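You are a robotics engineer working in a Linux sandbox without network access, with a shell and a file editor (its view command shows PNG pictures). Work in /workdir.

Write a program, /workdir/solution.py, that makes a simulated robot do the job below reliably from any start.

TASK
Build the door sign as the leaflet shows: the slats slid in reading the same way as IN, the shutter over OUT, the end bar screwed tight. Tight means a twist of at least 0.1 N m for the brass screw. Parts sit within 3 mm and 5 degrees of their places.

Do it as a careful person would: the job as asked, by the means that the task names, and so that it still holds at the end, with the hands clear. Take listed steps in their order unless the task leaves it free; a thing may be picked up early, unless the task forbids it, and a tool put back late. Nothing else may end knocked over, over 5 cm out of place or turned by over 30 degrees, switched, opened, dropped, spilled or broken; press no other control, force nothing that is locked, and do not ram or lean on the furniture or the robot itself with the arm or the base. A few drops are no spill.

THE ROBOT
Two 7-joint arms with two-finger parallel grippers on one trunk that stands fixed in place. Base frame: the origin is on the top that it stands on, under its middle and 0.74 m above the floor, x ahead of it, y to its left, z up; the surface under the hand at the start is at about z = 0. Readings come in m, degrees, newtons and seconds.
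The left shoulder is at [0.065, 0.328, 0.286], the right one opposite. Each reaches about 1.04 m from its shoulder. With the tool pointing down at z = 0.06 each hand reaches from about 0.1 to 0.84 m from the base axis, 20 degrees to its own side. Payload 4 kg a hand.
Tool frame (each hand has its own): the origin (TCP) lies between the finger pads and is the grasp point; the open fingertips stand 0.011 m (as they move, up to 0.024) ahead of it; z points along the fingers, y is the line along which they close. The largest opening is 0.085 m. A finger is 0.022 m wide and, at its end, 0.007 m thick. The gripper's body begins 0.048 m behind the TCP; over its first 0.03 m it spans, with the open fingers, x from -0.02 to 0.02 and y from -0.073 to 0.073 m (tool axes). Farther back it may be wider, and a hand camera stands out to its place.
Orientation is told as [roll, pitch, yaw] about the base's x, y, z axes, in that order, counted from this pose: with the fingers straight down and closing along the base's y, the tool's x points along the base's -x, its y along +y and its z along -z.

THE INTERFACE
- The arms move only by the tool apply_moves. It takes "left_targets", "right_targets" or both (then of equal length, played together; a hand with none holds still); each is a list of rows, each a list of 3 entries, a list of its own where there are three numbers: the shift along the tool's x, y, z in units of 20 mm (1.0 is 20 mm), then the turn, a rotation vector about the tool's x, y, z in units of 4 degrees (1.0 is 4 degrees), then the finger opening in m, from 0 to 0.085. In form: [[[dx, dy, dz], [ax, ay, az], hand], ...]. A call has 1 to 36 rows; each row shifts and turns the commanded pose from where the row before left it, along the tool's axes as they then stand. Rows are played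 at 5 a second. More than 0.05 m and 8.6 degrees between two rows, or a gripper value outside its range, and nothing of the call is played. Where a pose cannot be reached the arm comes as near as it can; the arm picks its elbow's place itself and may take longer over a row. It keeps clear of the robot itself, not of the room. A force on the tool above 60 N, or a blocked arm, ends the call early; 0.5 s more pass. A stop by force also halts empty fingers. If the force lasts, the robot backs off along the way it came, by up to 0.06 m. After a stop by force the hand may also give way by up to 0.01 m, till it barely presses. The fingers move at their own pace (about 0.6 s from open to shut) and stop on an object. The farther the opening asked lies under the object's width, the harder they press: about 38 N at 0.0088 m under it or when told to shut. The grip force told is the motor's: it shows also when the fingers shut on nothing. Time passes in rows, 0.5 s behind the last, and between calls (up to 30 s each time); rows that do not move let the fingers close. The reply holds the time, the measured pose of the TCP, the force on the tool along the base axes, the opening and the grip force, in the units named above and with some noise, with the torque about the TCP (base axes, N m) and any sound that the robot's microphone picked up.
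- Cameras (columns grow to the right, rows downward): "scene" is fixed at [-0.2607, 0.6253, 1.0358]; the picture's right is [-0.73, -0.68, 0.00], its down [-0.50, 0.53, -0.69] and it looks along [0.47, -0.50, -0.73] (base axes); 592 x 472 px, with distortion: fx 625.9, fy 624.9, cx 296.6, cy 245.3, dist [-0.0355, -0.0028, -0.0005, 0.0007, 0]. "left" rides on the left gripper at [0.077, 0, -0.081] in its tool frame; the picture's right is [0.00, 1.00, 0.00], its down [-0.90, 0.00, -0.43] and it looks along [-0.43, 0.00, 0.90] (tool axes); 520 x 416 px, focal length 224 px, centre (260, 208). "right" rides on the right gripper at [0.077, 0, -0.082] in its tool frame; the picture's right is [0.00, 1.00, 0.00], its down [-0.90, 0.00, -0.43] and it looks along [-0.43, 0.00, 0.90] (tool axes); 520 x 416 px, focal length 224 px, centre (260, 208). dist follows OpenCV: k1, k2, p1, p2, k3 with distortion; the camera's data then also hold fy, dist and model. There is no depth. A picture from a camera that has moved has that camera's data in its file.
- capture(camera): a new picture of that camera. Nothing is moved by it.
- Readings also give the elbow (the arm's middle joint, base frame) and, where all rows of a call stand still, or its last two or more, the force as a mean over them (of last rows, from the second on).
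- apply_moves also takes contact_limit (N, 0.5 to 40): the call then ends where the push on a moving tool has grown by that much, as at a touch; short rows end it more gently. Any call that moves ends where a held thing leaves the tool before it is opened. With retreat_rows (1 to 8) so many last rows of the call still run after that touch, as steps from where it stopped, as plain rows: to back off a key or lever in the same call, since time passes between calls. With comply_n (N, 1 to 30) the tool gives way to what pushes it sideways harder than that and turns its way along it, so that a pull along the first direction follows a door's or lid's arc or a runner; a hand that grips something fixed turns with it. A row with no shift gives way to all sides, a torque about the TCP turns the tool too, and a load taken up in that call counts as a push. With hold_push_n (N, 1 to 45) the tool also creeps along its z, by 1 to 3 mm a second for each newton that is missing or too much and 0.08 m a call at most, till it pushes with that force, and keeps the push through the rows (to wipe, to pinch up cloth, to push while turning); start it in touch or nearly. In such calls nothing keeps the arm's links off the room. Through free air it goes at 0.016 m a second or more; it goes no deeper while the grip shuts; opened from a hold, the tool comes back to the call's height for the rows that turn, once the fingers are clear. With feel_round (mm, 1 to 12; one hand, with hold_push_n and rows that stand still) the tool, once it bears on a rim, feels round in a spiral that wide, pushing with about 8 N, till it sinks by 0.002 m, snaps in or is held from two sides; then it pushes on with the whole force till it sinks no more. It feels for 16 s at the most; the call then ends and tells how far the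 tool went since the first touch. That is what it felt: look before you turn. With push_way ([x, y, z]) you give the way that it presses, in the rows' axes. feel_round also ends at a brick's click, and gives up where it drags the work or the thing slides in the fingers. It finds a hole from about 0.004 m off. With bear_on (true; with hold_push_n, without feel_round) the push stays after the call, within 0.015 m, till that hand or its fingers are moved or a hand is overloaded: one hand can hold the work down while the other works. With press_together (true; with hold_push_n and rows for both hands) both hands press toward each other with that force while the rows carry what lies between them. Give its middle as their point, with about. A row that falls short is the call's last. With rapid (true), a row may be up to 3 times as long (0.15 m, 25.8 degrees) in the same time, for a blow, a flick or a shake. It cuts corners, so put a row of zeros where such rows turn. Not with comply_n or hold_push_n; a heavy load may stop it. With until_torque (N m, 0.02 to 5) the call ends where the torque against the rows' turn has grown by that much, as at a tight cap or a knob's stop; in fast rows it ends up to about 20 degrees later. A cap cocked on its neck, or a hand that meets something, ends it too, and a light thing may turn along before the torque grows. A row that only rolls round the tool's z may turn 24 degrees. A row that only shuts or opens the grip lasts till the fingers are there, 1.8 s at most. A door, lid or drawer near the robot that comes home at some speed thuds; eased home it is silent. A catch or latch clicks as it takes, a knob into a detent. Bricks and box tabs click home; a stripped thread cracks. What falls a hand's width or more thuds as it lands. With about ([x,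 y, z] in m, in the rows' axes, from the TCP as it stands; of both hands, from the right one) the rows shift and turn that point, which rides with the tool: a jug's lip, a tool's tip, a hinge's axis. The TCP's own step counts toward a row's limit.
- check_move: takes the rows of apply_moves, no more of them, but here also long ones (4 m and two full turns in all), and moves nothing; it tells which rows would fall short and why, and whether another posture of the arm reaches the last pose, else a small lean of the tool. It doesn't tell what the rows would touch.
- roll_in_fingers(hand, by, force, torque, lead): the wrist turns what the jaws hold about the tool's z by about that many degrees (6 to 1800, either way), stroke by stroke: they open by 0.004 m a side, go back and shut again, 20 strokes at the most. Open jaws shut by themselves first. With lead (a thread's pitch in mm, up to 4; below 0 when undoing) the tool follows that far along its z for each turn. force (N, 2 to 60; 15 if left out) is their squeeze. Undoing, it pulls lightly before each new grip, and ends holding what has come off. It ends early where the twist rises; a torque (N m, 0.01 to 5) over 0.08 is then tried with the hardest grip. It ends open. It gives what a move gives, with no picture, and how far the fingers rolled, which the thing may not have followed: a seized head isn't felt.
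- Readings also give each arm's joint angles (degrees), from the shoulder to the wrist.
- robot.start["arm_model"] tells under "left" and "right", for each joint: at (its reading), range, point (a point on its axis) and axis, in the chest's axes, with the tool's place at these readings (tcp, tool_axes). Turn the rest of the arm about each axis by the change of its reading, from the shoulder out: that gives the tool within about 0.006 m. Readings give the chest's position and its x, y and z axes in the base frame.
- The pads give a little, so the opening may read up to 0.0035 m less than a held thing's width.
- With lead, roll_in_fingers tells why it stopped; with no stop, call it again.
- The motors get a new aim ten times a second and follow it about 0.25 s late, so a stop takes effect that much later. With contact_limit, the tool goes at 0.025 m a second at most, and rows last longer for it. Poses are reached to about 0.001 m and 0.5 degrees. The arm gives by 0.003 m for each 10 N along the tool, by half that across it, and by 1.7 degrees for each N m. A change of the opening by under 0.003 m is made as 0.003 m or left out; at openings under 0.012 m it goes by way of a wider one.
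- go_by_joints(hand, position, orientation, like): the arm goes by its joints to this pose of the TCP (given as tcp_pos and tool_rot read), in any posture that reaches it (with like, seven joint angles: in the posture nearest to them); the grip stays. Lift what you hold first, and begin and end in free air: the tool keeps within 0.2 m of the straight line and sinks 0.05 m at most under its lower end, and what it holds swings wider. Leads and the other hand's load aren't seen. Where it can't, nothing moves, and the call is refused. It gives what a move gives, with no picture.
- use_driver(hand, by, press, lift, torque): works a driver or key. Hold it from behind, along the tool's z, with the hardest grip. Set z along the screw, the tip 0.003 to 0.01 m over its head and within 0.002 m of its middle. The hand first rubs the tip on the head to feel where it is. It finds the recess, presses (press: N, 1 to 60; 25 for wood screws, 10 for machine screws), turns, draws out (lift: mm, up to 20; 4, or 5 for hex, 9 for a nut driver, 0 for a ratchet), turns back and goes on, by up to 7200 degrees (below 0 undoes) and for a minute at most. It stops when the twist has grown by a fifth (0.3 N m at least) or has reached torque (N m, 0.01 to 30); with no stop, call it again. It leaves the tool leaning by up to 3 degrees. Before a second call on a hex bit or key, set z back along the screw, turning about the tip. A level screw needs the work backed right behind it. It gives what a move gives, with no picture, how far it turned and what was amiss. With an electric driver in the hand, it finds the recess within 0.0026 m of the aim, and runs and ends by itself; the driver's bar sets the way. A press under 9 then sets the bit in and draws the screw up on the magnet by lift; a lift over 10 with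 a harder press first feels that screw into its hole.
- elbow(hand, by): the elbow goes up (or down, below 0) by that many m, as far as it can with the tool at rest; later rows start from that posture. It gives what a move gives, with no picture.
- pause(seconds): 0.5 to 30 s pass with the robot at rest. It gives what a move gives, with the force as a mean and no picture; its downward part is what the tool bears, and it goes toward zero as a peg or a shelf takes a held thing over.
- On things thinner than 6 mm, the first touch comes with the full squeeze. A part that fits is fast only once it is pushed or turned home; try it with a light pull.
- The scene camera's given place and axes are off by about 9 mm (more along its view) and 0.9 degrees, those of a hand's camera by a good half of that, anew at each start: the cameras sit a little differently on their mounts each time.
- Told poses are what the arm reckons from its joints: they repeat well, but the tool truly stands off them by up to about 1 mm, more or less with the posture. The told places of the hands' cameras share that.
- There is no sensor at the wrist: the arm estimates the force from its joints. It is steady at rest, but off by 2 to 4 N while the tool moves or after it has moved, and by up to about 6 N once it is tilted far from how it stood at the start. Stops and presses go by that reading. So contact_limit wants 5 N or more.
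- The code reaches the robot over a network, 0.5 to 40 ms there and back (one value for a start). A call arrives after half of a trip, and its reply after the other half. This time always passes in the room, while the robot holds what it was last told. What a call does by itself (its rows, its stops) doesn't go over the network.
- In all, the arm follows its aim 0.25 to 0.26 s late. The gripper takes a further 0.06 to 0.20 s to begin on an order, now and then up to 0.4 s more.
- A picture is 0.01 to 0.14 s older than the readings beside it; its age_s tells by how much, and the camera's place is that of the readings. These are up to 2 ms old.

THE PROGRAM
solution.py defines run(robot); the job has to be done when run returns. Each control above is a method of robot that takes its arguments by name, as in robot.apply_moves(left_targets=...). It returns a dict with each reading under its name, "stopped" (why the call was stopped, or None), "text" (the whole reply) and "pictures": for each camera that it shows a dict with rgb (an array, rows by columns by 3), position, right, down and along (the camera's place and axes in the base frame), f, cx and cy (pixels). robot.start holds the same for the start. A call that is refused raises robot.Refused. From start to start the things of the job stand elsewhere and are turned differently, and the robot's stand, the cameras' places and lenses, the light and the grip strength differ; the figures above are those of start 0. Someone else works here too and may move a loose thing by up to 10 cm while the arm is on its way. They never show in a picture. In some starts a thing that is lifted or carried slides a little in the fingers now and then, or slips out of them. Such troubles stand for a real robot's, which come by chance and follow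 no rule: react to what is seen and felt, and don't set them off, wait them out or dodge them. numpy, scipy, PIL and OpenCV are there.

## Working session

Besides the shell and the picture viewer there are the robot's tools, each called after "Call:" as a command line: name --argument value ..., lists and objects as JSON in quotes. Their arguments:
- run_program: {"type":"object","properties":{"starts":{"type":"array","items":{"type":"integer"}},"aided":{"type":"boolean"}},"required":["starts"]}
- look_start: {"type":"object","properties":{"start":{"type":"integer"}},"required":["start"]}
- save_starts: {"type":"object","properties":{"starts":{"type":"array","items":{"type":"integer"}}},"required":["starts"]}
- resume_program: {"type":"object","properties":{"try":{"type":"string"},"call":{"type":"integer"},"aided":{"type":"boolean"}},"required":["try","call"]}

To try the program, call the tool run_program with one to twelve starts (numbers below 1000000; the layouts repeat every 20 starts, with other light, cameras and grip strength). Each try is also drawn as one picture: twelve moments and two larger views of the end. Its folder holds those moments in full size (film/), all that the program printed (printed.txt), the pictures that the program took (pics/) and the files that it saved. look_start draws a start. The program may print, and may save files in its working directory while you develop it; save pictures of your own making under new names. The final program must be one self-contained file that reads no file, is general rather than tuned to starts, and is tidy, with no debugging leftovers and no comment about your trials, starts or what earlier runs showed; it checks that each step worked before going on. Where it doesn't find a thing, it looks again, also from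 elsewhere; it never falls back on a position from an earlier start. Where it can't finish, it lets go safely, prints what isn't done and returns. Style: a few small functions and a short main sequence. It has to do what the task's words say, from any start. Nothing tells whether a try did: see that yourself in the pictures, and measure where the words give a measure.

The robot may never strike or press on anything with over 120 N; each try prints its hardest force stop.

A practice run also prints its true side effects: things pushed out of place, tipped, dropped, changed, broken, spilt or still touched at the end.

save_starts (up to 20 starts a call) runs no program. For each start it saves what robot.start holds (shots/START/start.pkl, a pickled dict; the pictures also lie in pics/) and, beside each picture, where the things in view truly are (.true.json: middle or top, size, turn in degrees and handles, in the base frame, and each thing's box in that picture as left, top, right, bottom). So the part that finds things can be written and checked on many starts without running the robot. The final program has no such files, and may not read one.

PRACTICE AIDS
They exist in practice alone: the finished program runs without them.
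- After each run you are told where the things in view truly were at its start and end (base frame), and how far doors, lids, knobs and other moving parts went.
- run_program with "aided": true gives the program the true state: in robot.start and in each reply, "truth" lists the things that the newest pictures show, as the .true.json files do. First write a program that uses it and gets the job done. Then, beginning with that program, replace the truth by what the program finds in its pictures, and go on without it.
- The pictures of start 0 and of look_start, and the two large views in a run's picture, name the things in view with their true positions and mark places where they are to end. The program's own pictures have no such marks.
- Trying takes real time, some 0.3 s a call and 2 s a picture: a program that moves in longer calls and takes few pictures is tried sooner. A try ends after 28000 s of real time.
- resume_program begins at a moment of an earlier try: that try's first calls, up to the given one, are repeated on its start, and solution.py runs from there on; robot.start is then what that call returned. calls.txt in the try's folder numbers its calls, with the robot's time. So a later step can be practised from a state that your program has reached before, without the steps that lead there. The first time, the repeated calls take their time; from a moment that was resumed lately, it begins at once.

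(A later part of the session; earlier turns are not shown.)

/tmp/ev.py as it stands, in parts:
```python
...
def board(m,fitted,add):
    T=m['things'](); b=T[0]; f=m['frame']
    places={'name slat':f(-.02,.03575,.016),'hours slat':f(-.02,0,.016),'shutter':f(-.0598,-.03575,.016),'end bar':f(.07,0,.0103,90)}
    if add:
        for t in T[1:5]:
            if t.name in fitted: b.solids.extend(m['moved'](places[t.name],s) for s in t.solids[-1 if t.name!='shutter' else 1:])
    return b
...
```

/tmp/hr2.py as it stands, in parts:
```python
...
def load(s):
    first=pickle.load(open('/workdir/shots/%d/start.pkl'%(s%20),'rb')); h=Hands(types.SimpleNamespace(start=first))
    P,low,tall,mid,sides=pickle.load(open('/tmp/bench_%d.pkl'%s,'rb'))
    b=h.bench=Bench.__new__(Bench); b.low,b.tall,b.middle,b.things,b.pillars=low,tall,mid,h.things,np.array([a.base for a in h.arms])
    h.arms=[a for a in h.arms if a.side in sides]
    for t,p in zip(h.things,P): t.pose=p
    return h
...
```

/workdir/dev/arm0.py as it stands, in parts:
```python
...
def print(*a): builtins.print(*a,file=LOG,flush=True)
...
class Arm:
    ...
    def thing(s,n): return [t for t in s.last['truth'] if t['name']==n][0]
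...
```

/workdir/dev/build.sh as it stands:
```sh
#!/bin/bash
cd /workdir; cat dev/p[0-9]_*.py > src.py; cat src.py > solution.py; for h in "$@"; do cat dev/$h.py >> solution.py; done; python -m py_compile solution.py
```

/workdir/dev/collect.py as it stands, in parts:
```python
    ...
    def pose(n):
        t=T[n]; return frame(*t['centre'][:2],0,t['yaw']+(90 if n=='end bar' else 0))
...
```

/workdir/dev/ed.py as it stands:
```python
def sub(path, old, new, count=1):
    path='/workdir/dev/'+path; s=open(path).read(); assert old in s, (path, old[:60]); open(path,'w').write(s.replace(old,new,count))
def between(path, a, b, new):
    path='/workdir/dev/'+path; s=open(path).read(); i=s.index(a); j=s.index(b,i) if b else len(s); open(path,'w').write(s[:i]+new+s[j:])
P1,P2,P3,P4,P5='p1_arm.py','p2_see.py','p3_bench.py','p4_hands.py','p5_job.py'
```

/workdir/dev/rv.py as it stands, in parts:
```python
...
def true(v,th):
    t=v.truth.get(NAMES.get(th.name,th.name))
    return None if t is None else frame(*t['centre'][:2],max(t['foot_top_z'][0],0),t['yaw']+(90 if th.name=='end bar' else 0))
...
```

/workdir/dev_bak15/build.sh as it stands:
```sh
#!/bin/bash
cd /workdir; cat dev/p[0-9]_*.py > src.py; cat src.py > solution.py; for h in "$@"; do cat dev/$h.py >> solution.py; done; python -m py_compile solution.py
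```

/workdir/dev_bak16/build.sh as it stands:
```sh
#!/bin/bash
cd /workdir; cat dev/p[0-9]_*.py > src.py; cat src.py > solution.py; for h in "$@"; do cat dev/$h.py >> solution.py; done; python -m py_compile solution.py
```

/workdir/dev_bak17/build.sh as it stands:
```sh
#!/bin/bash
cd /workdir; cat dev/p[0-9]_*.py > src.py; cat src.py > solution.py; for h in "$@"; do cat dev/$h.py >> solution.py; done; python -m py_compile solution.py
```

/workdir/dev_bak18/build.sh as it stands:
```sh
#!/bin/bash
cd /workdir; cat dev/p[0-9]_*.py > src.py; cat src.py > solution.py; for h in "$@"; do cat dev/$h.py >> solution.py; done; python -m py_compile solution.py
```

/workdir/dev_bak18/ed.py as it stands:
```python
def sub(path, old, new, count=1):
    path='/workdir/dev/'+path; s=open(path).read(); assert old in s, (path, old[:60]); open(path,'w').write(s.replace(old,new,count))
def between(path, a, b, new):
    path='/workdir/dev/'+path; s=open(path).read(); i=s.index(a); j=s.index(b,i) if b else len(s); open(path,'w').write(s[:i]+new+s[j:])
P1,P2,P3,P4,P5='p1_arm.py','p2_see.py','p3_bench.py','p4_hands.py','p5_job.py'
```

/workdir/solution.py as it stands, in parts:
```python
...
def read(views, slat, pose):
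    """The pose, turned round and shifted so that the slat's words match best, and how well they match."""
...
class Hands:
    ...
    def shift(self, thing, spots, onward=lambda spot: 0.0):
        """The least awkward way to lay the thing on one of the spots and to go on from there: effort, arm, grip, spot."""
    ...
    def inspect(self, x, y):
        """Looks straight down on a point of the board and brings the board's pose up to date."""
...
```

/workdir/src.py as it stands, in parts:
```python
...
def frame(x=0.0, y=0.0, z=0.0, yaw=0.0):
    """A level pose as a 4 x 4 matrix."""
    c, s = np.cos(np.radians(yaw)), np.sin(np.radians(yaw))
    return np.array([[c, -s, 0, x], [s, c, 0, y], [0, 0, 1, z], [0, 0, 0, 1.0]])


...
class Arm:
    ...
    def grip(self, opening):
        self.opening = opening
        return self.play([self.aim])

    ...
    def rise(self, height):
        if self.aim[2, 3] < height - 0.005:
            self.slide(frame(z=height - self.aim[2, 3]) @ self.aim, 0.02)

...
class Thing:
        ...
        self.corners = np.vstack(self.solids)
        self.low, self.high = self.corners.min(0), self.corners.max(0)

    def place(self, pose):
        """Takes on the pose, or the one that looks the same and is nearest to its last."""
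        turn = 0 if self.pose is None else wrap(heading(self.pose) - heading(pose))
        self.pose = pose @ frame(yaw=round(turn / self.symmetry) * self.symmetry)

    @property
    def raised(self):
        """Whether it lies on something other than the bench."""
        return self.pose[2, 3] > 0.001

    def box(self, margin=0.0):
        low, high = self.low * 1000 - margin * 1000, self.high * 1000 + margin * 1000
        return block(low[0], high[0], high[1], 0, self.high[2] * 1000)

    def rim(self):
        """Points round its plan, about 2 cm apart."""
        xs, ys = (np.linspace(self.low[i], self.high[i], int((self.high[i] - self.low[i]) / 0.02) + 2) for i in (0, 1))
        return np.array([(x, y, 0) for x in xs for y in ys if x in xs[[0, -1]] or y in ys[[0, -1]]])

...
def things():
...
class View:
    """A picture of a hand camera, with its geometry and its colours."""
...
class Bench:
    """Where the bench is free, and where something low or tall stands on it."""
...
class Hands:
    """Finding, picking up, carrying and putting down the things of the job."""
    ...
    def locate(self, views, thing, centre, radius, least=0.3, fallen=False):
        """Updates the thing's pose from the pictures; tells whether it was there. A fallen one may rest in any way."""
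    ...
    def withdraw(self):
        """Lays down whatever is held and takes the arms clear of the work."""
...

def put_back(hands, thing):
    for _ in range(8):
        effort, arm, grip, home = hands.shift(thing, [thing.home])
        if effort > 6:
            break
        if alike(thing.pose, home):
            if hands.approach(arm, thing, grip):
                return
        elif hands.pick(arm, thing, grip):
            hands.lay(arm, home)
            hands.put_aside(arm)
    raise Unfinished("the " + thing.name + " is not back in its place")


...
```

```bash
cd /workdir; grep -h "close_on  . screwdriver" runs/0[67]*_start*/log.txt | sed 's/.*screwdriver (\([-0-9.]*\),[^)]*) -> /\1 /; s/ f[0-9.]*$//' | sort | uniq -c | awk '{printf "%s:%s:%s x%s | ",$2,$3,$4,$1} END {print ""}'; grep -l "close_on  . screwdriver.*False" runs/0[67]*_start*/log.txt; echo; grep -h "close_on  . screwdriver.*False" -B3 runs/0[67]*_start*/log.txt | head -40; sed -n 590,700p runs/079_start234/calls.txt | awk '{printf "%s %s %s| ", $1,$2,substr($4,1,4)} END {print ""}'; cat dev/resume.json; cat dev/x1.py; cat dev/resume.py
```

```text
-40.6:True:w33.2 x4 | -40.6:True:w33.3 x2 | -40.6:True:w33.6 x2 | -45.0:False:w46.4 x1 | -45.0:False:w46.8 x3 | -45.0:True:w32.8 x1 | -45.0:True:w33.1 x10 | -45.0:True:w33.2 x19 | -45.0:True:w33.3 x13 | -45.0:True:w33.5 x3 | -45.0:True:w33.6 x4 | -49.4:True:w32.7 x1 | -49.4:True:w33.1 x25 | -49.4:True:w33.2 x22 | -49.4:True:w33.3 x22 | -49.4:True:w33.5 x5 | -49.4:True:w33.6 x1 | -49.4:True:w33.7 x3 | -55.6:True:w33.2 x5 | -55.6:True:w33.6 x4 | -55.6:True:w33.7 x3 | -60.0:True:w33.5 x2 | -60.0:True:w33.6 x1 | -64.4:True:w33.1 x1 | -64.4:True:w33.7 x1 | -78.6:True:w33.1 x6 | -78.6:True:w33.2 x8 | -78.6:True:w33.3 x3 | -78.6:True:w33.4 x2 | -78.6:True:w33.5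 x14 | -78.6:True:w33.6 x75 | -78.6:True:w33.7 x16 | 
runs/069_start122/log.txt

1177 1709     locate  [v1177] screwdriver [0.331, 0.224] 0.13 -> False (331.1,223.9,0.0,105.0) true(2.1,3.7,13.0,4.0) tilt79
1177 1709     confirm  v1177 screwdriver -> True s0.53 (331.2,222.9,0.0,105.5) true(3.1,3.5,13.0,3.5) tilt79
1179 1711      confirm  v1179 screwdriver -> True s0.60 (331.5,221.3,0.0,105.6) true(4.7,3.3,13.0,3.4) tilt79
1182 1715     close_on  R screwdriver (-45.0,0.0,27.5,0.0) -> False w46.8 f0.1
--
1198 1738     locate  [v1198] screwdriver [0.331, 0.224] 0.13 -> True (331.1,223.5,0.0,105.5) true(2.6,3.6,13.0,3.5) tilt79
1198 1738     confirm  v1198 screwdriver -> True s0.62 (331.1,223.5,0.0,105.5) true(2.5,3.6,13.0,3.5) tilt79
1200 1739      confirm  v1200 screwdriver -> True s0.70 (331.6,220.8,0.0,105.6) true(5.2,3.3,13.0,3.4) tilt79
1203 1744     close_on  R screwdriver (-45.0,0.0,27.5,0.0) -> False w46.8 f0.0
--
1220 1766     locate  [v1220] screwdriver [0.331, 0.224] 0.13 -> True (331.1,222.9,0.0,105.6) true(3.1,3.4,13.0,3.4) tilt79
1220 1766     confirm  v1220 screwdriver -> True s0.63 (331.2,222.5,0.0,105.6) true(3.5,3.4,13.0,3.4) tilt79
1223 1769      confirm  v1223 screwdriver -> True s0.65 (331.5,221.0,0.0,105.5) true(5.0,3.3,13.0,3.5) tilt79
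1226 1774     close_on  R screwdriver (-45.0,0.0,27.5,0.0) -> False w46.4 f0.0
--
1243 1795     locate  [v1243] screwdriver [0.331, 0.224] 0.13 -> True (331.0,222.8,0.0,105.4) true(2.2,3.6,13.0,3.6) tilt79
1243 1795     confirm  v1243 screwdriver -> True s0.62 (331.0,222.8,0.0,105.4) true(2.2,3.5,13.0,3.6) tilt79
1245 1797      confirm  v1245 screwdriver -> True s0.62 (331.3,220.5,0.0,105.5) true(4.6,3.2,13.0,3.5) tilt79
1248 1801     close_on  R screwdriver (-45.0,0.0,27.5,0.0) -> False w46.8 f0.1
590 1008.7 appl| 591 1009.6 appl| 592 1012.0 appl| 593 1012.9 appl| 594 1014.0 appl| 595 1014.8 go_b| 596 1017.0 appl| 597 1018.7 appl| 598 1020.8 appl| 599 1022.4 appl| 600 1023.3 appl| 601 1024.6 appl| 602 1026.8 appl| 603 1028.9 appl| 604 1030.2 appl| 605 1030.3 capt| 606 1033.1 appl| 607 1035.4 appl| 608 1037.5 appl| 609 1039.2 appl| 610 1039.3 capt| 611 1040.7 appl| 612 1040.8 capt| 613 1042.8 appl| 614 1044.2 appl| 615 1044.3 capt| 616 1046.8 appl| 617 1048.8 appl| 618 1049.7 appl| 619 1050.7 appl| 620 1051.4 go_b| 621 1052.6 appl| 622 1054.7 appl| 623 1055.6 appl| 624 1056.6 appl| 625 1056.6 capt| 626 1058.8 appl| 627 1059.7 appl| 628 1060.6 appl| 629 1060.7 capt| 630 1062.8 appl| 631 1063.8 appl| 632 1064.7 appl| 633 1064.7 capt| 634 1068.3 appl| 635 1068.3 capt| 636 1070.0 appl| 637 1070.0 capt| 638 1072.0 appl| 639 1073.2 appl| 640 1073.2 capt| 641 1075.9 appl| 642 1077.8 appl| 643 1079.2 appl| 644 1079.9 go_b| 645 1082.1 appl| 646 1083.0 appl| 647 1084.0 appl| 648 1084.0 capt| 649 1086.2 appl| 650 1087.1 appl| 651 1088.0 appl| 652 1088.0 capt| 653 1090.2 appl| 654 1091.1 appl| 655 1092.1 appl| 656 1092.1 capt| 657 1097.4 appl| 658 1098.1 appl| 659 1098.2 capt| 660 1099.8 appl| 661 1099.8 capt| 662 1101.9 appl| 663 1103.5 appl| 664 1104.7 appl| 665 1106.2 appl| 666 1108.3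 appl| 667 1109.3 appl| 668 1110.2 appl| 669 1110.2 capt| 670 1112.4 appl| 671 1113.1 appl| 672 1114.1 appl| 673 1114.1 capt| 674 1116.3 appl| 675 1117.0 appl| 676 1118.0 appl| 677 1118.0 capt| 678 1122.6 appl| 679 1123.6 appl| 680 1123.6 capt| 681 1125.2 appl| 682 1125.3 capt| 683 1127.3 appl| 684 1128.9 appl| 685 1130.1 appl| 686 1131.6 appl| 687 1133.7 appl| 688 1134.7 appl| 689 1135.6 appl| 690 1135.6 capt| 691 1137.8 appl| 692 1138.7 appl| 693 1139.7 appl| 694 1139.7 capt| 695 1141.9 appl| 696 1142.6 appl| 697 1143.5 appl| 698 1143.6 capt| 699 1148.1 appl| 700 1149.0 appl| 
{"runs":["072_start187"],"call":453,"fitted":["name slat","hours slat","shutter","end bar"]}
def trial(hands):
    screw = hands.things[5]
    screw.home, screw.fitted = frame(), False
    screw.pose = hands.board.pose @ frame(HOLE)
    hands.find(screw)
    n = [0]; take = hands.take
    def limited(*a):
        n[0] += 1
        if n[0] > 7: raise Unfinished('enough')
        return take(*a)
    hands.take = limited
    stand_screw(hands, screw)


import json as _json, glob as _glob, types as _types
def _restore(robot):
    """Rebuilds the program's state from an earlier logged try."""
    cfg = _json.load(open('/workdir/dev/resume.json'))
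    runs = cfg['runs']
    start = int(runs[0].split('start')[1].split('_')[0])
    first = pickle.load(open('/workdir/shots/%d/start.pkl' % (start % 20), 'rb'))
    real = robot.start
    robot.start = {**first, **{k: v for k, v in real.items() if k != 'pictures'}}
    hands = Hands(robot)
    d = '/workdir/runs/' + runs[0]
    V = pickle.load(open(d + '/views.pkl', 'rb'))
    files = [f for f in sorted(_glob.glob(d + '/pics/*.png'), key=lambda f: int(f.split('/')[-1].split('_')[0])) if not f.split('/')[-1].startswith('000_')][-len(V):]
    past = [v for v in V if v['n'] <= cfg['call']]
    for arm in hands.arms:
        mine = [v for v in past if v['side'] == arm.side]
        arm.mount, arm.lever = mine[-1]['mount'], mine[-1]['lever']
        arm.opening = 0.0 if arm.width < 0.002 else min(arm.width, 0.085)
        arm.parked = arm.polar(arm.pose)[0] < 0.19
    views = []
    k = next(i for i, v in enumerate(V) if v['poses']['screw'] is not None)
    for v, f in zip(V[:k], files):
        j = _json.load(open(f[:-4] + '.json')); j = j.get('camera', j) if isinstance(j.get('camera'), dict) else j
        j['rgb'] = cv2.imread(f)[..., ::-1].copy()
        views.append(View(_types.SimpleNamespace(pose=v['pose'], width=v['width'], mount=V[k]['mount'] * 0, lever=v['lever'], load=None), j))
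    for t in hands.things: t.pose = V[k]['poses'][t.name]
    hands.bench = Bench(views, hands.things, hands.arms)
    for t in hands.things:
        t.pose = past[-1]['poses'][t.name]
        t.fitted = t.pose is None or t.name in cfg.get('fitted', ())
        if t.fitted: t.pose = None
    hands.arms = [arm for arm in hands.arms if arm.polar(hands.board.pose)[0] < 0.85]
    _N[0] = cfg['call']
    return hands
def _show(arm, tag=''):
    r = arm.reply
    log(tag, _p(arm.pose), 'tip %.2f' % ((arm.pose[2, 3] - fingertip(arm.width)) * 1e3), 'err', _s((arm.pose - arm.aim)[:3, 3] * 1e3), 'F', r[arm.side + '_ft_force'], 'M', r[arm.side + '_moment'], 'w%.1f' % (arm.width * 1e3), r[arm.side + '_gripper_force'], 'q7', r[arm.side + '_joint angles'][6], (r['stopped'] or '')[:60])
def run(robot):
    for t in robot.start.get('truth') or (): _T[t['name']] = t
    hands = _restore(_Robot(robot))
    try: trial(hands)
    except Exception: log(traceback.format_exc())
    log('END', _inboard())
```

```bash
cd /workdir; python3 - <<'E'
import cv2,glob,numpy as np,os,json
fs=sorted(glob.glob('runs/079_start234/pics/*.png'),key=lambda f:int(os.path.basename(f).split('_')[0]))
fs=[f for f in fs if 645<int(os.path.basename(f).split('_')[0])<738][:24]
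ims=[]
for f in fs:
    j=json.load(open(f[:-4]+'.json')); print(os.path.basename(f),j['position'],j['along'])
    im=cv2.imread(f)[:330,110:410].copy(); cv2.putText(im,os.path.basename(f),(5,20),0,0.6,(0,255,255),2); ims.append(im)
while len(ims)%7: ims.append(ims[0]*0)
cv2.imwrite('/tmp/m.png',np.vstack([np.hstack(ims[i:i+7]) for i in range(0,len(ims),7)]))
E
for n in 759 780 802 823; do cat runs/079_start234/pics/${n}_right.json | cut -c1-60; echo; done
```

```text
659_right.png [0.1323, 0.0739, 0.2048] [0.3837, -0.202, -0.9011]
664_right.png [0.4089, 0.0079, 0.16] [-0.3555, 0.6189, -0.7005]
666_right.png [0.406, 0.0107, 0.1027] [-0.3474, 0.6231, -0.7008]
669_right.png [0.4078, 0.0076, 0.0746] [-0.3474, 0.6246, -0.6993]
679_right.png [0.3894, 0.1189, 0.2797] [-0.256, -0.3489, -0.9015]
683_right.png [0.4201, 0.0482, 0.2802] [-0.428, 0.0472, -0.9026]
687_right.png [0.3745, -0.0144, 0.2795] [-0.1706, 0.3955, -0.9025]
689_right.png [0.4201, 0.0022, 0.1609] [-0.5781, 0.4142, -0.703]
691_right.png [0.423, -0.001, 0.1034] [-0.5778, 0.4172, -0.7015]
695_right.png [0.4221, -0.0003, 0.0753] [-0.5783, 0.4168, -0.7013]
703_right.png [0.3819, 0.164, 0.2803] [-0.2299, -0.3607, -0.9039]
707_right.png [0.4177, 0.0954, 0.28] [-0.428, 0.0239, -0.9034]
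711_right.png [0.3755, 0.0309, 0.2798] [-0.1935, 0.386, -0.902]
714_right.png [0.4371, 0.0653, 0.1609] [-0.6964, 0.146, -0.7027]
716_right.png [0.4401, 0.064, 0.1032] [-0.6953, 0.1502, -0.7028]
724_right.png [0.4459, 0.1335, 0.2796] [-0.2751, -0.3354, -0.901]
728_right.png [0.4727, 0.0599, 0.2796] [-0.4224, 0.0785, -0.903]
732_right.png [0.423, 0.0014, 0.2794] [-0.1443, 0.4057, -0.9026]
735_right.png [0.436, 0.0654, 0.1597] [-0.695, 0.1546, -0.7022]
737_right.png [0.4376, 0.0647, 0.103] [-0.6954, 0.1547, -0.7018]
{"position": [0.4386, 0.0632, 0.1032], "right": [-0.2255, -0

{"position": [0.4406, 0.0618, 0.1034], "right": [-0.2379, -0

{"position": [0.4395, 0.0615, 0.1034], "right": [-0.2435, -0

{"position": [0.4396, 0.0624, 0.1029], "right": [-0.2488, -0
```

View /tmp/m.png

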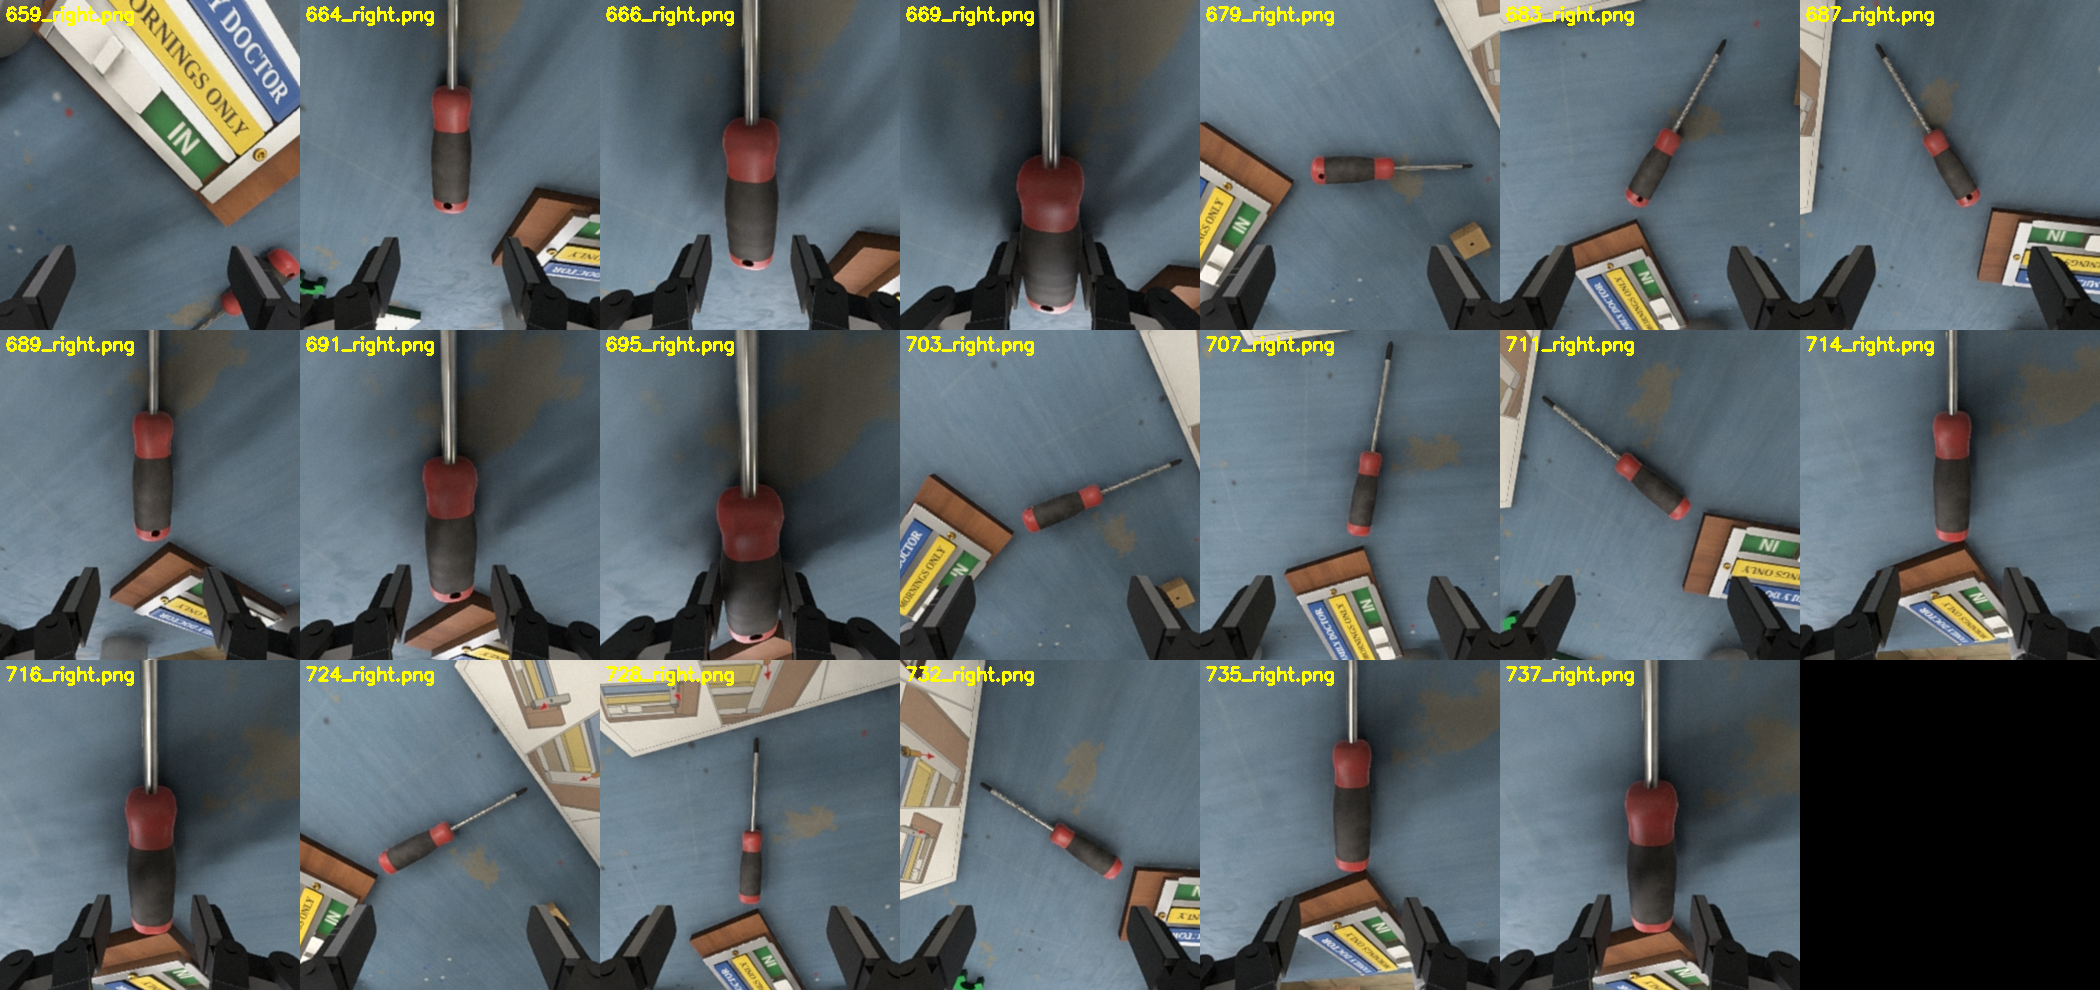

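```bash
cd /workdir; python3 - <<'E'
import json,glob,cv2,numpy as np
for f in glob.glob('shots/14/pics/*scene*.true.json')+glob.glob('shots/0/pics/*scene*.true.json'):
    j=json.load(open(f)); j=j if isinstance(j,list) else j.get('things',j)
    for t in j:
        if 'screwdriver' in t['name']: print(t)
for n in ('666','691','716','737','759','802','823'):
    im=cv2.imread(f'runs/079_start234/pics/{n}_right.png').astype(float)
    c=np.log(im[...,2]+8)-np.log(im[...,0]+8)
    ws=[]
    for r in range(150,271,12):
        row=cv2.resize(c[r-1:r+2,215:305].mean(0)[None],(900,1),interpolation=cv2.INTER_LINEAR)[0]
        bg=np.median(np.r_[row[:60],row[-60:]]); ws.append((row>bg+0.17).sum()/10)
    print(n,ws)
E
grep -n "\.width" src.py | grep -v "^.*self.width, self.angles"; sed -n '/^def gauge_tip/,/^def stroke/p' src.py; grep -n "screwdriver" runs/069_start122/log.txt | tail -32 | cut -c1-170 | head -14
```

```text
{'name': 'cross screwdriver', 'centre': [0.222, 0.342, 0.015], 'size': [0.204, 0.034, 0.031], 'yaw': -148.0, 'tilt': 0, 'foot_top_z': [0.0, 0.031], 'handles': [[0.27, 0.371, 0.015]], 'box': [143, 413, 175, 444]}
{'name': 'cross screwdriver', 'centre': [0.218, 0.29, 0.015], 'size': [0.204, 0.034, 0.031], 'yaw': -156.0, 'tilt': 0, 'foot_top_z': [0.0, 0.031], 'handles': [[0.27, 0.313, 0.015]], 'box': [187, 386, 250, 415]}
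666 [np.float64(55.9), np.float64(51.1), np.float64(50.2), np.float64(50.0), np.float64(52.7), np.float64(51.2), np.float64(49.0), np.float64(46.6), np.float64(0.0), np.float64(19.8), np.float64(0.0)]
691 [np.float64(57.6), np.float64(51.6), np.float64(49.5), np.float64(48.0), np.float64(49.3), np.float64(50.2), np.float64(48.3), np.float64(45.9), np.float64(0.0), np.float64(11.6), np.float64(48.8)]
716 [np.float64(54.4), np.float64(50.3), np.float64(47.1), np.float64(45.6), np.float64(47.6), np.float64(47.5), np.float64(46.0), np.float64(42.8), np.float64(0.0), np.float64(5.3), np.float64(58.3)]
737 [np.float64(54.0), np.float64(49.3), np.float64(47.9), np.float64(47.1), np.float64(48.5), np.float64(47.2), np.float64(46.2), np.float64(42.8), np.float64(0.0), np.float64(12.5), np.float64(63.7)]
759 [np.float64(54.8), np.float64(49.5), np.float64(47.4), np.float64(46.9), np.float64(48.2), np.float64(47.4), np.float64(46.1), np.float64(42.6), np.float64(0.0), np.float64(7.7), np.float64(58.9)]
802 [np.float64(54.5), np.float64(50.4), np.float64(46.8), np.float64(45.4), np.float64(47.2), np.float64(47.3), np.float64(46.1), np.float64(42.7), np.float64(0.0), np.float64(6.5), np.float64(57.0)]
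823 [np.float64(54.6), np.float64(50.0), np.float64(47.7), np.float64(45.6), np.float64(47.9), np.float64(46.9), np.float64(45.8), np.float64(42.8), np.float64(0.0), np.float64(7.8), np.float64(59.2)]
211:        self.grip(self.load.width + 0.011)
320:        self.solids, self.width, self.top, self.symmetry, self.grips, self.spare_grips = self.posture = posture
449:        half, tip = arm.width / 2, fingertip(arm.width)
629:            spot = before.project(moved(before.tool @ held, [[x, -thing.width / 3, thing.top], [x, thing.width / 3, thing.top]]))
693:        tips = [(x, side * (thing.width / 2 + 0.009), 0.016, 0.005) for x in (-0.006, 0.006) for side in (1, -1)]
917:        arm.opening = thing.width + 0.014
927:        if abs(arm.width - thing.width + 0.0005) > (0.008 if thing.raised else 0.0025):
928:            arm.grip(thing.width + 0.014)
966:        if arm.width > thing.width - 0.003 and "left the tool" not in str(arm.stopped):
1282:        return arm.tool_for(spot), arm.tool_for(spot @ frame(yaw=90) @ pitch(51) @ frame(-bar.width / 2, yaw=-90))
1290:        arm.grip(bar.width + 0.004)
1305:        goal[2, 3] = SLAT_TOP + 0.0008 + fingertip(bar.width)
1348:            if entered or arm.width < screw.width - 0.003:
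1351:        if entered or arm.width < screw.width - 0.003:
def gauge_tip(hands, arm, place):
    """Touches the bench with the screwdriver and looks at its tip, to learn how it now sits in the fingers."""
    touch = arm.tool_for(hands.board.pose @ place)
    arm.slide(frame(z=0.042) @ touch)
    arm.slide(frame(z=0.014) @ touch, 0.01)
    missed = arm.slide(frame(z=-0.008) @ touch, 0.002, contact_limit=8)
    bottom = arm.pose[2, 3]
    arm.slide(frame(z=0.01) @ arm.aim, 0.005)
    if hands.dropped(arm) or missed:
        return False
    tip = arm.pose @ arm.held @ DRIVER_LYING
    bit = dark_spot(hands.look(arm), frame(*tip[:2, 3], arm.pose[2, 3] - bottom, heading(arm.pose)) @ frame(-0.003), 0.003)
    if bit is not None:
        seen = bit @ frame(0.003)
        seen[:3, :3] = Rotation.align_vectors([(seen - arm.pose)[:3, 3]], [(tip - arm.pose)[:3, 3]])[0].as_matrix() @ tip[:3, :3]
        arm.held = np.linalg.inv(arm.pose) @ seen @ np.linalg.inv(DRIVER_LYING)
    return bit is not None


def stroke(hands, arm, axis):
671:1177 1709     confirm  v1177 screwdriver -> True s0.53 (331.2,222.9,0.0,105.5) true(3.1,3.5,13.0,3.5) tilt79
672:1179 1711      confirm  v1179 screwdriver -> True s0.60 (331.5,221.3,0.0,105.6) true(4.7,3.3,13.0,3.4) tilt79
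673:1182 1715     close_on  R screwdriver (-45.0,0.0,27.5,0.0) -> False w46.8 f0.1
674:1183 1717     find  screwdriver
676:1194 1728      locate  [v1186,v1190,v1194] screwdriver [0.331, 0.221] 0.25 0.22 True -> True (330.8,224.4,0.0,105.0) true(1.5,3.5,13.0,4.0) tilt79
679:1194 1728   bring  screwdriver  None
680:1194 1728    shift  screwdriver [597]  -> [0.9355,R,(-45.0,0.0,27.5,0.0),(313.1,285.9,0.0,150.0)] 
681:1194 1728    pick  R screwdriver (-45.0,0.0,27.5,0.0)
682:1198 1738     locate  [v1198] screwdriver [0.331, 0.224] 0.13 -> True (331.1,223.5,0.0,105.5) true(2.6,3.6,13.0,3.5) tilt79
683:1198 1738     confirm  v1198 screwdriver -> True s0.62 (331.1,223.5,0.0,105.5) true(2.5,3.6,13.0,3.5) tilt79
684:1200 1739      confirm  v1200 screwdriver -> True s0.70 (331.6,220.8,0.0,105.6) true(5.2,3.3,13.0,3.4) tilt79
685:1203 1744     close_on  R screwdriver (-45.0,0.0,27.5,0.0) -> False w46.8 f0.0
686:1204 1746     find  screwdriver
688:1215 1756      locate  [v1207,v1211,v1215] screwdriver [0.332, 0.221] 0.25 0.22 True -> True (331.0,224.4,0.0,105.0) true(1.6,3.7,13.0,4.0) tilt79
```

```bash
cd /workdir; cp -r dev dev_bak19; cp solution.py /tmp/sol079.py; cd dev; python3 - <<'E'
from ed import *
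sub(P2,'''    def box(self, margin=0.0):''','''    @property
    def narrowest(self):
        """Its least width between the fingers: the screwdriver's handle is oval and may have rolled."""
        return self.width - 0.004 * (self.name == "screwdriver")

    def box(self, margin=0.0):''')
sub(P4,'''        if abs(arm.width - thing.width + 0.0005) > (0.008 if thing.raised else 0.0025):
''','''        slack = 0.008 if thing.raised else 0.0025
        if not thing.narrowest - slack < arm.width + 0.0005 < thing.width + slack:
''')
sub(P4,'''arm.width > thing.width - 0.003 and "left the tool"''','''arm.width > thing.narrowest - 0.003 and "left the tool"''')
sub(P5,'''def put_back(hands, thing):
    for _ in range(8):''','''def put_back(hands, thing):
    for _ in range(16):''')
E
cat > x9.py <<'E'


import json, glob, os, pickle, types
def run(robot):
    d = '/workdir/runs/079_start234/pics/'
    first = pickle.load(open('/workdir/shots/14/start.pkl', 'rb'))
    real = robot.start
    print('width at the rejected grip', real['right_grip_width'], real['right_gripper_force'], real['stopped'])
    robot.start = {**first, **{k: v for k, v in real.items() if k != 'pictures'}}
    hands = Hands(robot)
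    left, right = hands.arms
    left.parked, left.opening, right.opening = True, 0.02, 0.0
    right.mount = np.array([0.6, 1.8, -7.8, 2.7, 11.6, 0.9]) / 1000
    T = np.array([[0, 1, 0], [-0.9, 0, -0.43], [-0.43, 0, 0.9]]); T = T / np.linalg.norm(T, axis=1, keepdims=True)
    views = []
    for f in sorted(glob.glob(d + '*.png'), key=lambda f: int(os.path.basename(f).split('_')[0])):
        if 0 < int(os.path.basename(f).split('_')[0]) <= 111:
            p = {k: (np.array(v) if isinstance(v, list) else v) for k, v in json.load(open(f[:-4] + '.json')).items()}
            p['rgb'] = cv2.imread(f)[..., ::-1].copy()
            A = np.array([p['right'], p['down'], p['along']]); pose = np.eye(4); pose[:3, :3] = A.T @ T
            pose[:3, 3] = p['position'] - pose[:3, :3] @ [0.077, 0, -0.082]
            views.append(View(types.SimpleNamespace(pose=pose, width=0.085, mount=np.zeros(6), lever=A @ (p['position'] - pose[:3, 3]), load=None), p))
    right.lever = views[-1].arm.lever
    hands.board.pose = frame(0.191, 0.093, 0, 99)
    for t in hands.things[1:]: print(t.name, hands.locate(views, t, hands.board.pose[:2, 3], 0.55, 0.24))
    hands.bench = Bench(views, hands.things, hands.arms)
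    for t in hands.things[1:6]: t.pose, t.fitted = None, True
    hands.board.pose = frame(0.141, 0.113, 0, 17)
    driver = hands.things[6]
    driver.home, driver.pose = driver.pose, frame(0.397, 0.073, 0, -13)
    right.grip(0.047); right.rise(0.1)
    close = hands.close_on
    def logged(arm, *a):
        r = close(arm, *a); print('close_on', arm.side, r, arm.width); return r
    hands.close_on = logged
    try: put_back(hands, driver); print('back')
    except Unfinished as e: print(e)
    hands.withdraw()
E
cd ..; dev/build.sh x9; diff /tmp/sol079.py src.py; python3 - <<'E'
import sys,pickle; sys.path.insert(0,'/workdir')
import solution as S
class R:
    Refused=RuntimeError
    start=pickle.load(open('/workdir/shots/14/start.pkl','rb'))
    def apply_moves(self,**k): raise SystemExit('reached first move')
R.start.setdefault('stopped',None)
S.run(R())
E
```

```text
334a335,339
>     @property
>     def narrowest(self):
>         """Its least width between the fingers: the screwdriver's handle is oval and may have rolled."""
>         return self.width - 0.004 * (self.name == "screwdriver")
> 
927c932,933
<         if abs(arm.width - thing.width + 0.0005) > (0.008 if thing.raised else 0.0025):
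---
>         slack = 0.008 if thing.raised else 0.0025
>         if not thing.narrowest - slack < arm.width + 0.0005 < thing.width + slack:
966c972
<         if arm.width > thing.width - 0.003 and "left the tool" not in str(arm.stopped):
---
>         if arm.width > thing.narrowest - 0.003 and "left the tool" not in str(arm.stopped):
1470c1476
<     for _ in range(8):
---
>     for _ in range(16):
width at the rejected grip 0.0853 0.0 None
name slat True
hours slat True
shutter False
end bar False
screw False
screwdriver False
reached first move
```

```bash
cd /workdir; python3 - <<'E'
s=open('dev/x9.py').read()
s=s.replace("    for t in hands.things[1:]: print(t.name, hands.locate(views, t, hands.board.pose[:2, 3], 0.55, 0.24))\n",
"    for t, p in zip(hands.things[1:], [(.459,.156,0,-87),(.318,.07,0,-102),(.313,-.092,0,178),(.398,-.004,0,82),(.465,-.064,0,-26),(.221,.342,0,-148)]): t.pose = frame(*p)\n")
open('dev/x9.py','w').write(s)
E
dev/build.sh x9; python3 - <<'E'
import sys,pickle; sys.path.insert(0,'/workdir')
import solution as S
class R:
    Refused=RuntimeError
    start=pickle.load(open('/workdir/shots/14/start.pkl','rb'))
    def apply_moves(self,**k):
        import inspect
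        h=[f.frame.f_locals['hands'] for f in inspect.stack() if 'hands' in f.frame.f_locals][0]
        print(h.shift(h.things[6],[h.things[6].home])[0]); raise SystemExit('reached first move')
R.start.setdefault('stopped',None)
S.run(R())
E
sed -n 660,665p runs/079_start234/calls.txt
```

```text
width at the rejected grip 0.0853 0.0 None
0.5718223619998921
660 1099.8 s apply_moves
661 1099.8 s capture
662 1101.9 s apply_moves
663 1103.5 s apply_moves
664 1104.7 s apply_moves
665 1106.2 s apply_moves
reached first move
```

Call:
resume_program --try "079_start234" --call 663 --aided false

```text
start 234: the program ran to its end; ended at 1182 s after 58 calls; force stops 0; side effects: none; picture: runs/080_start234/film.png
truly, at the start (base frame, m): door sign board middle [0.191, 0.093, 0.012], turned 99.0 degrees; name slat middle [0.459, 0.156, 0.006], turned -87.0 degrees; hours slat middle [0.318, 0.07, 0.006], turned -102.0 degrees; shutter middle [0.313, -0.092, 0.011], turned 178.0 degrees; end bar middle [0.398, -0.004, 0.008], turned -8.0 degrees; brass screw middle [0.475, -0.069, 0.004], turned -26.0 degrees; leaflet middle [0.609, -0.01, 0.133], turned -87.0 degrees; screw holder middle [0.418, -0.135, 0.009], turned -90.0 degrees; mug middle [0.65, -0.31, 0.048], turned 130.0 degrees; letter c middle [0.441, 0.401, 0.008], turned -104.0 degrees; cross screwdriver middle [0.221, 0.342, 0.015], turned -148.0 degrees; letter e middle [0.433, 0.48, 0.008], turned -84.0 degrees; letter i middle [0.441, 0.56, 0.008], turned -110.0 degrees
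truly, at the end (base frame, m): door sign board middle [0.141, 0.113, 0.012], turned 17.0 degrees; name slat middle [0.111, 0.141, 0.022], turned 17.0 degrees; hours slat middle [0.122, 0.107, 0.022], turned 17.0 degrees; shutter middle [0.094, 0.061, 0.027], turned 17.0 degrees; end bar middle [0.208, 0.134, 0.018], turned 17.0 degrees; brass screw middle [0.208, 0.133, 0.017], turned 129.0 degrees; cross screwdriver middle [0.223, 0.339, 0.013], turned -144.0 degrees; name board middle [0.298, 0.68, 0.013], turned -90.0 degrees
width at the rejected grip 0.0295 20.6 None
close_on right True 0.0299
close_on right True 0.0299
back
```

```bash
cd /workdir; dev/build.sh; cmp src.py solution.py && echo tidy; python3 -c "import solution"; grep -c "pickle\|open(" solution.py; python3 - <<'E'
import cv2,glob,numpy as np,os,json
D={222:[(.174,.17,-29),(.174,.212,-29),(.157,.18,-29),(.104,.168,151),(.236,.137,-29),(.236,.137,0)],
225:[(.188,-.074,3),(.166,-.039,3),(.168,-.075,3),(.13,-.113,-177)],
228:[(.238,.125,-54),(.255,.162,-54),(.226,.14,-54),(.173,.152,126),(.279,.068,-54),(.279,.068,0)],
231:[(.264,.129,-120),(.305,.129,-120),(.273,.145,-120),(.262,.2,-120),(.229,.068,-120),(.229,.069,0)],
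232:[(.263,.078,-80),(.295,.102,-79),(.259,.096,-79),(.216,.13,101),(.275,.008,100),(.275,.009,0)],
233:[(.209,.159,-110),(.249,.165,-110),(.216,.178,-110),(.196,.229,70),(.185,.093,-111),(.184,.094,0)],
234:[(.141,.113,17),(.111,.141,17),(.122,.107,17),(.094,.061,17),(.208,.134,17),(.208,.133,0)],
236:[(.214,.144,17),(.184,.172,17),(.195,.137,17),(.167,.091,-163),(.281,.164,-163),(.281,.164,0)],
239:[(.221,.033,-70),(.247,.064,-70),(.214,.051,-70),(.166,.077,110),(.245,-.033,-70),(.245,-.033,0)],
242:[(.135,.139,-12),(.123,.178,-12),(.115,.143,-12),(.069,.116,168),(.203,.124,168),(.204,.125,0)],
247:[(.213,.032,-81),(.245,.057,-81),(.21,.05,-80),(.167,.085,99),(.224,-.037,99),(.225,-.037,0)],
250:[(.189,.099,19),(.158,.126,19),(.17,.092,20),(.144,.045,-161),(.255,.122,-161),(.255,.122,0)]}
G=[(-20,35.75),(-20,0),(-59.8,-35.75),(70,0),(70,0)]
for s,v in D.items():
    x,y,a=v[0]; c,n=np.cos(np.radians(a)),np.sin(np.radians(a))
    print(s,[round(float(np.hypot(((p[0]-x)*c+(p[1]-y)*n)*1e3-g[0],(-(p[0]-x)*n+(p[1]-y)*c)*1e3-g[1])),1) for p,g in zip(v[1:],G)])
B={('079',s):v[0] for s,v in D.items()}; B.update({('078',227):(.206,.03,-77),('078',230):(.19,.092,23),('078',221):(.132,-.588,11),('078',235):(.221,.095,-5)})
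ims=[]
for (r,s),(x,y,a) in B.items():
    fs=sorted(glob.glob(f'runs/{r}_start{s}/pics/*t.png'),key=lambda f:int(os.path.basename(f).split('_')[0]))
    c,n=np.cos(np.radians(a)),np.sin(np.radians(a))
    X,Y=np.meshgrid(np.arange(-125,125,.55)/1e3,np.arange(72,-72,-.55)/1e3); P=np.stack([x+X*c-Y*n,y+X*n+Y*c,0*X+.026],-1)
    for f in fs[::-1]:
        j=json.load(open(f[:-4]+'.json'))
        if abs(j['position'][2]-.205)<.004 and np.hypot(j['position'][0]-x,j['position'][1]-y)<.07: break
    L=(P-j['position'])@np.array([j['right'],j['down'],j['along']]).T; U=(L[...,:2]/L[...,2:]*j['f']+[j['cx'],j['cy']]).astype(np.float32)
    im=cv2.remap(cv2.imread(f),U[...,0],U[...,1],cv2.INTER_CUBIC); cv2.putText(im,f'{r} {s} {os.path.basename(f)}',(3,14),0,.5,(0,255,255),2); ims.append(im)
cv2.imwrite('/tmp/e.png',np.vstack([np.hstack(ims[i:i+4]) for i in range(0,16,4)]))
E
```

```text
tidy
0
222 [1.0, 0.6, 0.5, 1.2, 1.2]
225 [0.4, 0.1, 0.2]
228 [0.3, 1.2, 1.0, 0.4, 0.4]
231 [0.6, 1.7, 1.6, 0.4, 0.6]
232 [1.9, 1.8, 1.6, 1.1, 0.2]
233 [0.7, 0.3, 1.6, 0.2, 1.3]
234 [0.5, 0.2, 0.4, 0.5, 0.5]
236 [0.5, 1.2, 1.4, 0.5, 0.5]
239 [0.8, 0.8, 1.0, 0.2, 0.2]
242 [0.2, 0.5, 0.5, 0.6, 0.8]
247 [0.4, 1.8, 1.4, 0.1, 1.1]
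250 [0.5, 0.5, 0.7, 0.3, 0.3]
```

View /tmp/e.png

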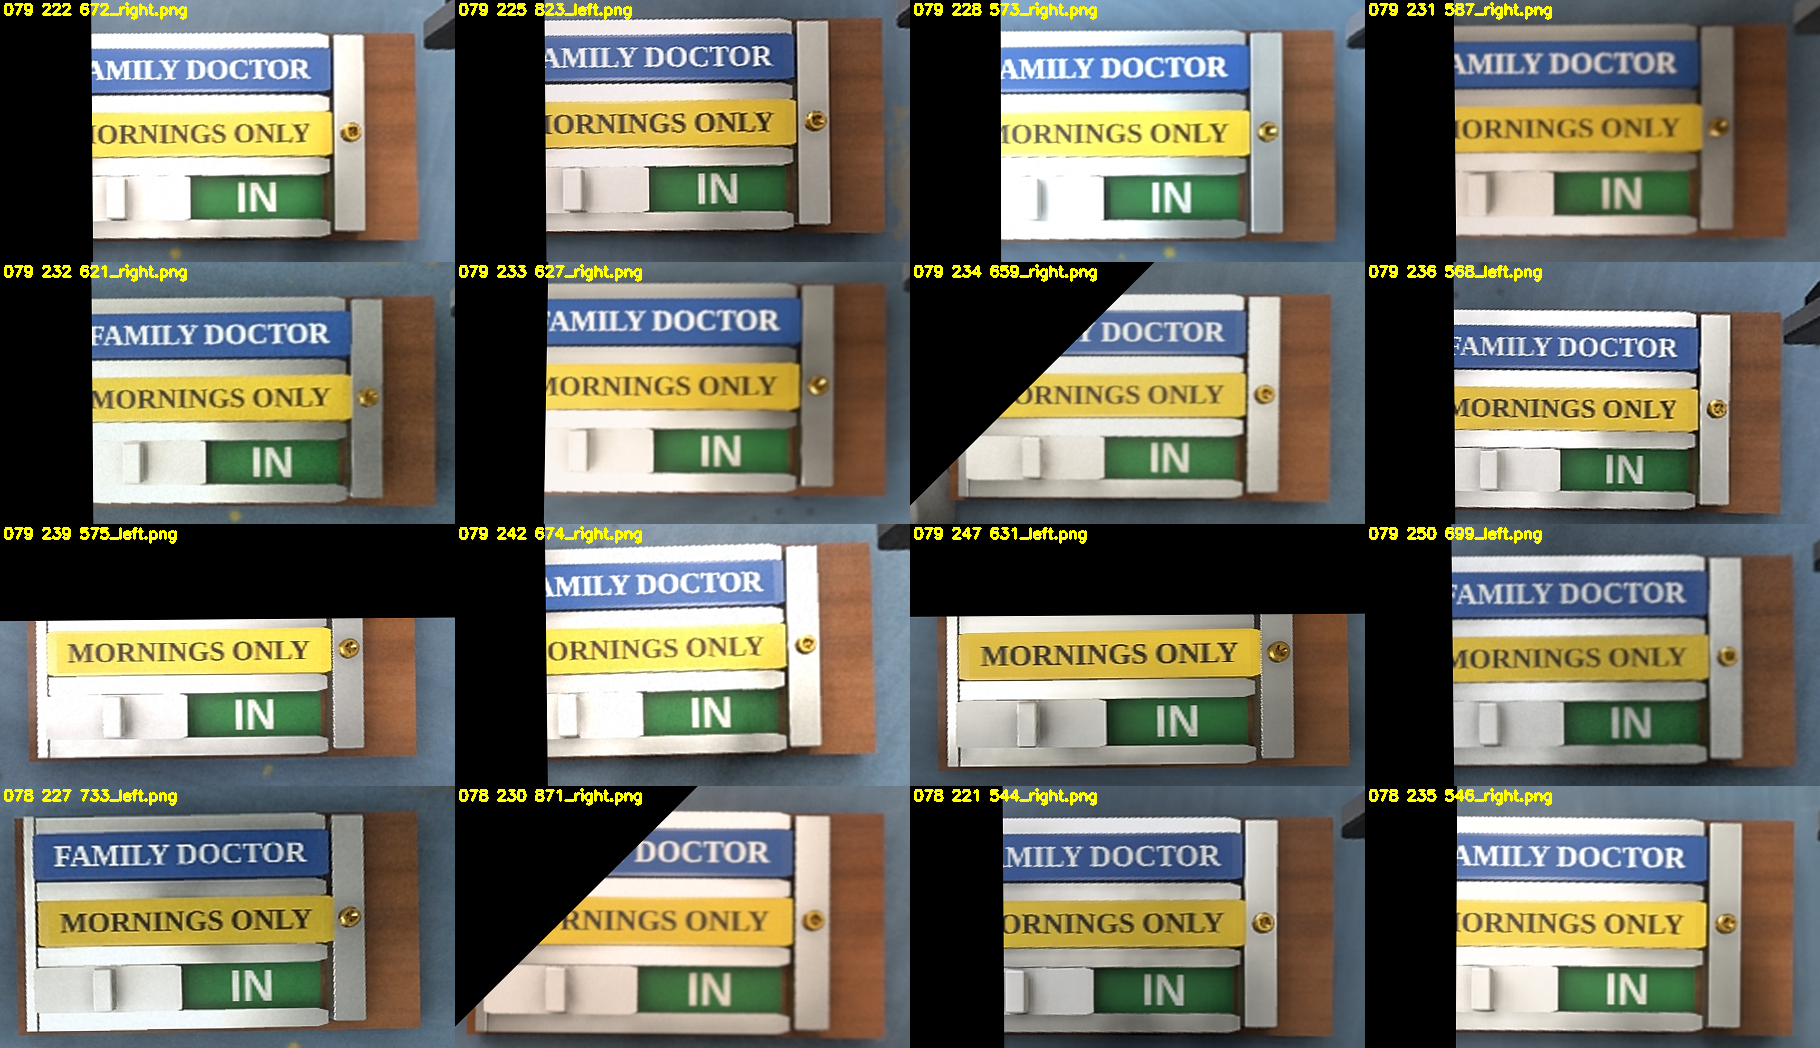

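```bash
cd /workdir; python3 - <<'E'
import cv2,glob,numpy as np,os,json
ims=[]
for s in (222,225,228,231,232,233,234,236,239,242,247,250):
    fs=sorted(glob.glob(f'runs/079_start{s}/pics/*t.png'),key=lambda f:int(os.path.basename(f).split('_')[0]))
    z=[json.load(open(f[:-4]+'.json'))['position'][2] for f in fs]; n=[int(os.path.basename(f).split('_')[0]) for f in fs]
    ev=[i for i in range(1,len(fs)) if abs(z[i]-.281)<.005 and abs(z[i-1]-.281)>.005 and n[i]>60]
    print(s,[(n[i-1],round(z[i-1],3),n[i]) for i in ev])
    for i in ev:
        if s==234 and n[i]>715: continue
        im=cv2.resize(cv2.imread(fs[i-1]),(260,208)); cv2.putText(im,f'{s} {n[i-1]}>{n[i]}',(3,16),0,.55,(0,255,255),2); ims.append(im)
while len(ims)%7: ims.append(ims[0]*0)
cv2.imwrite('/tmp/e.png',np.vstack([np.hstack(ims[i:i+7]) for i in range(0,len(ims),7)]))
E
cmp src.py solution.py && diff /tmp/sol079.py solution.py | grep -c '^[<>]'; cmp /tmp/sol079.py runs/079_start250/solution.py && echo base-is-079
```

```text
222 []
225 []
228 []
231 []
232 [(118, 0.134, 127)]
233 [(235, 0.113, 242)]
234 [(133, 0.135, 137), (669, 0.075, 679), (695, 0.075, 703), (716, 0.103, 724), (737, 0.103, 746), (759, 0.103, 767), (780, 0.103, 788), (802, 0.103, 810), (823, 0.103, 831)]
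236 []
239 [(131, 0.149, 136), (533, 0.238, 548)]
242 []
247 [(598, 0.201, 605)]
250 [(380, 0.108, 389), (570, 0.11, 581)]
12
base-is-079
```

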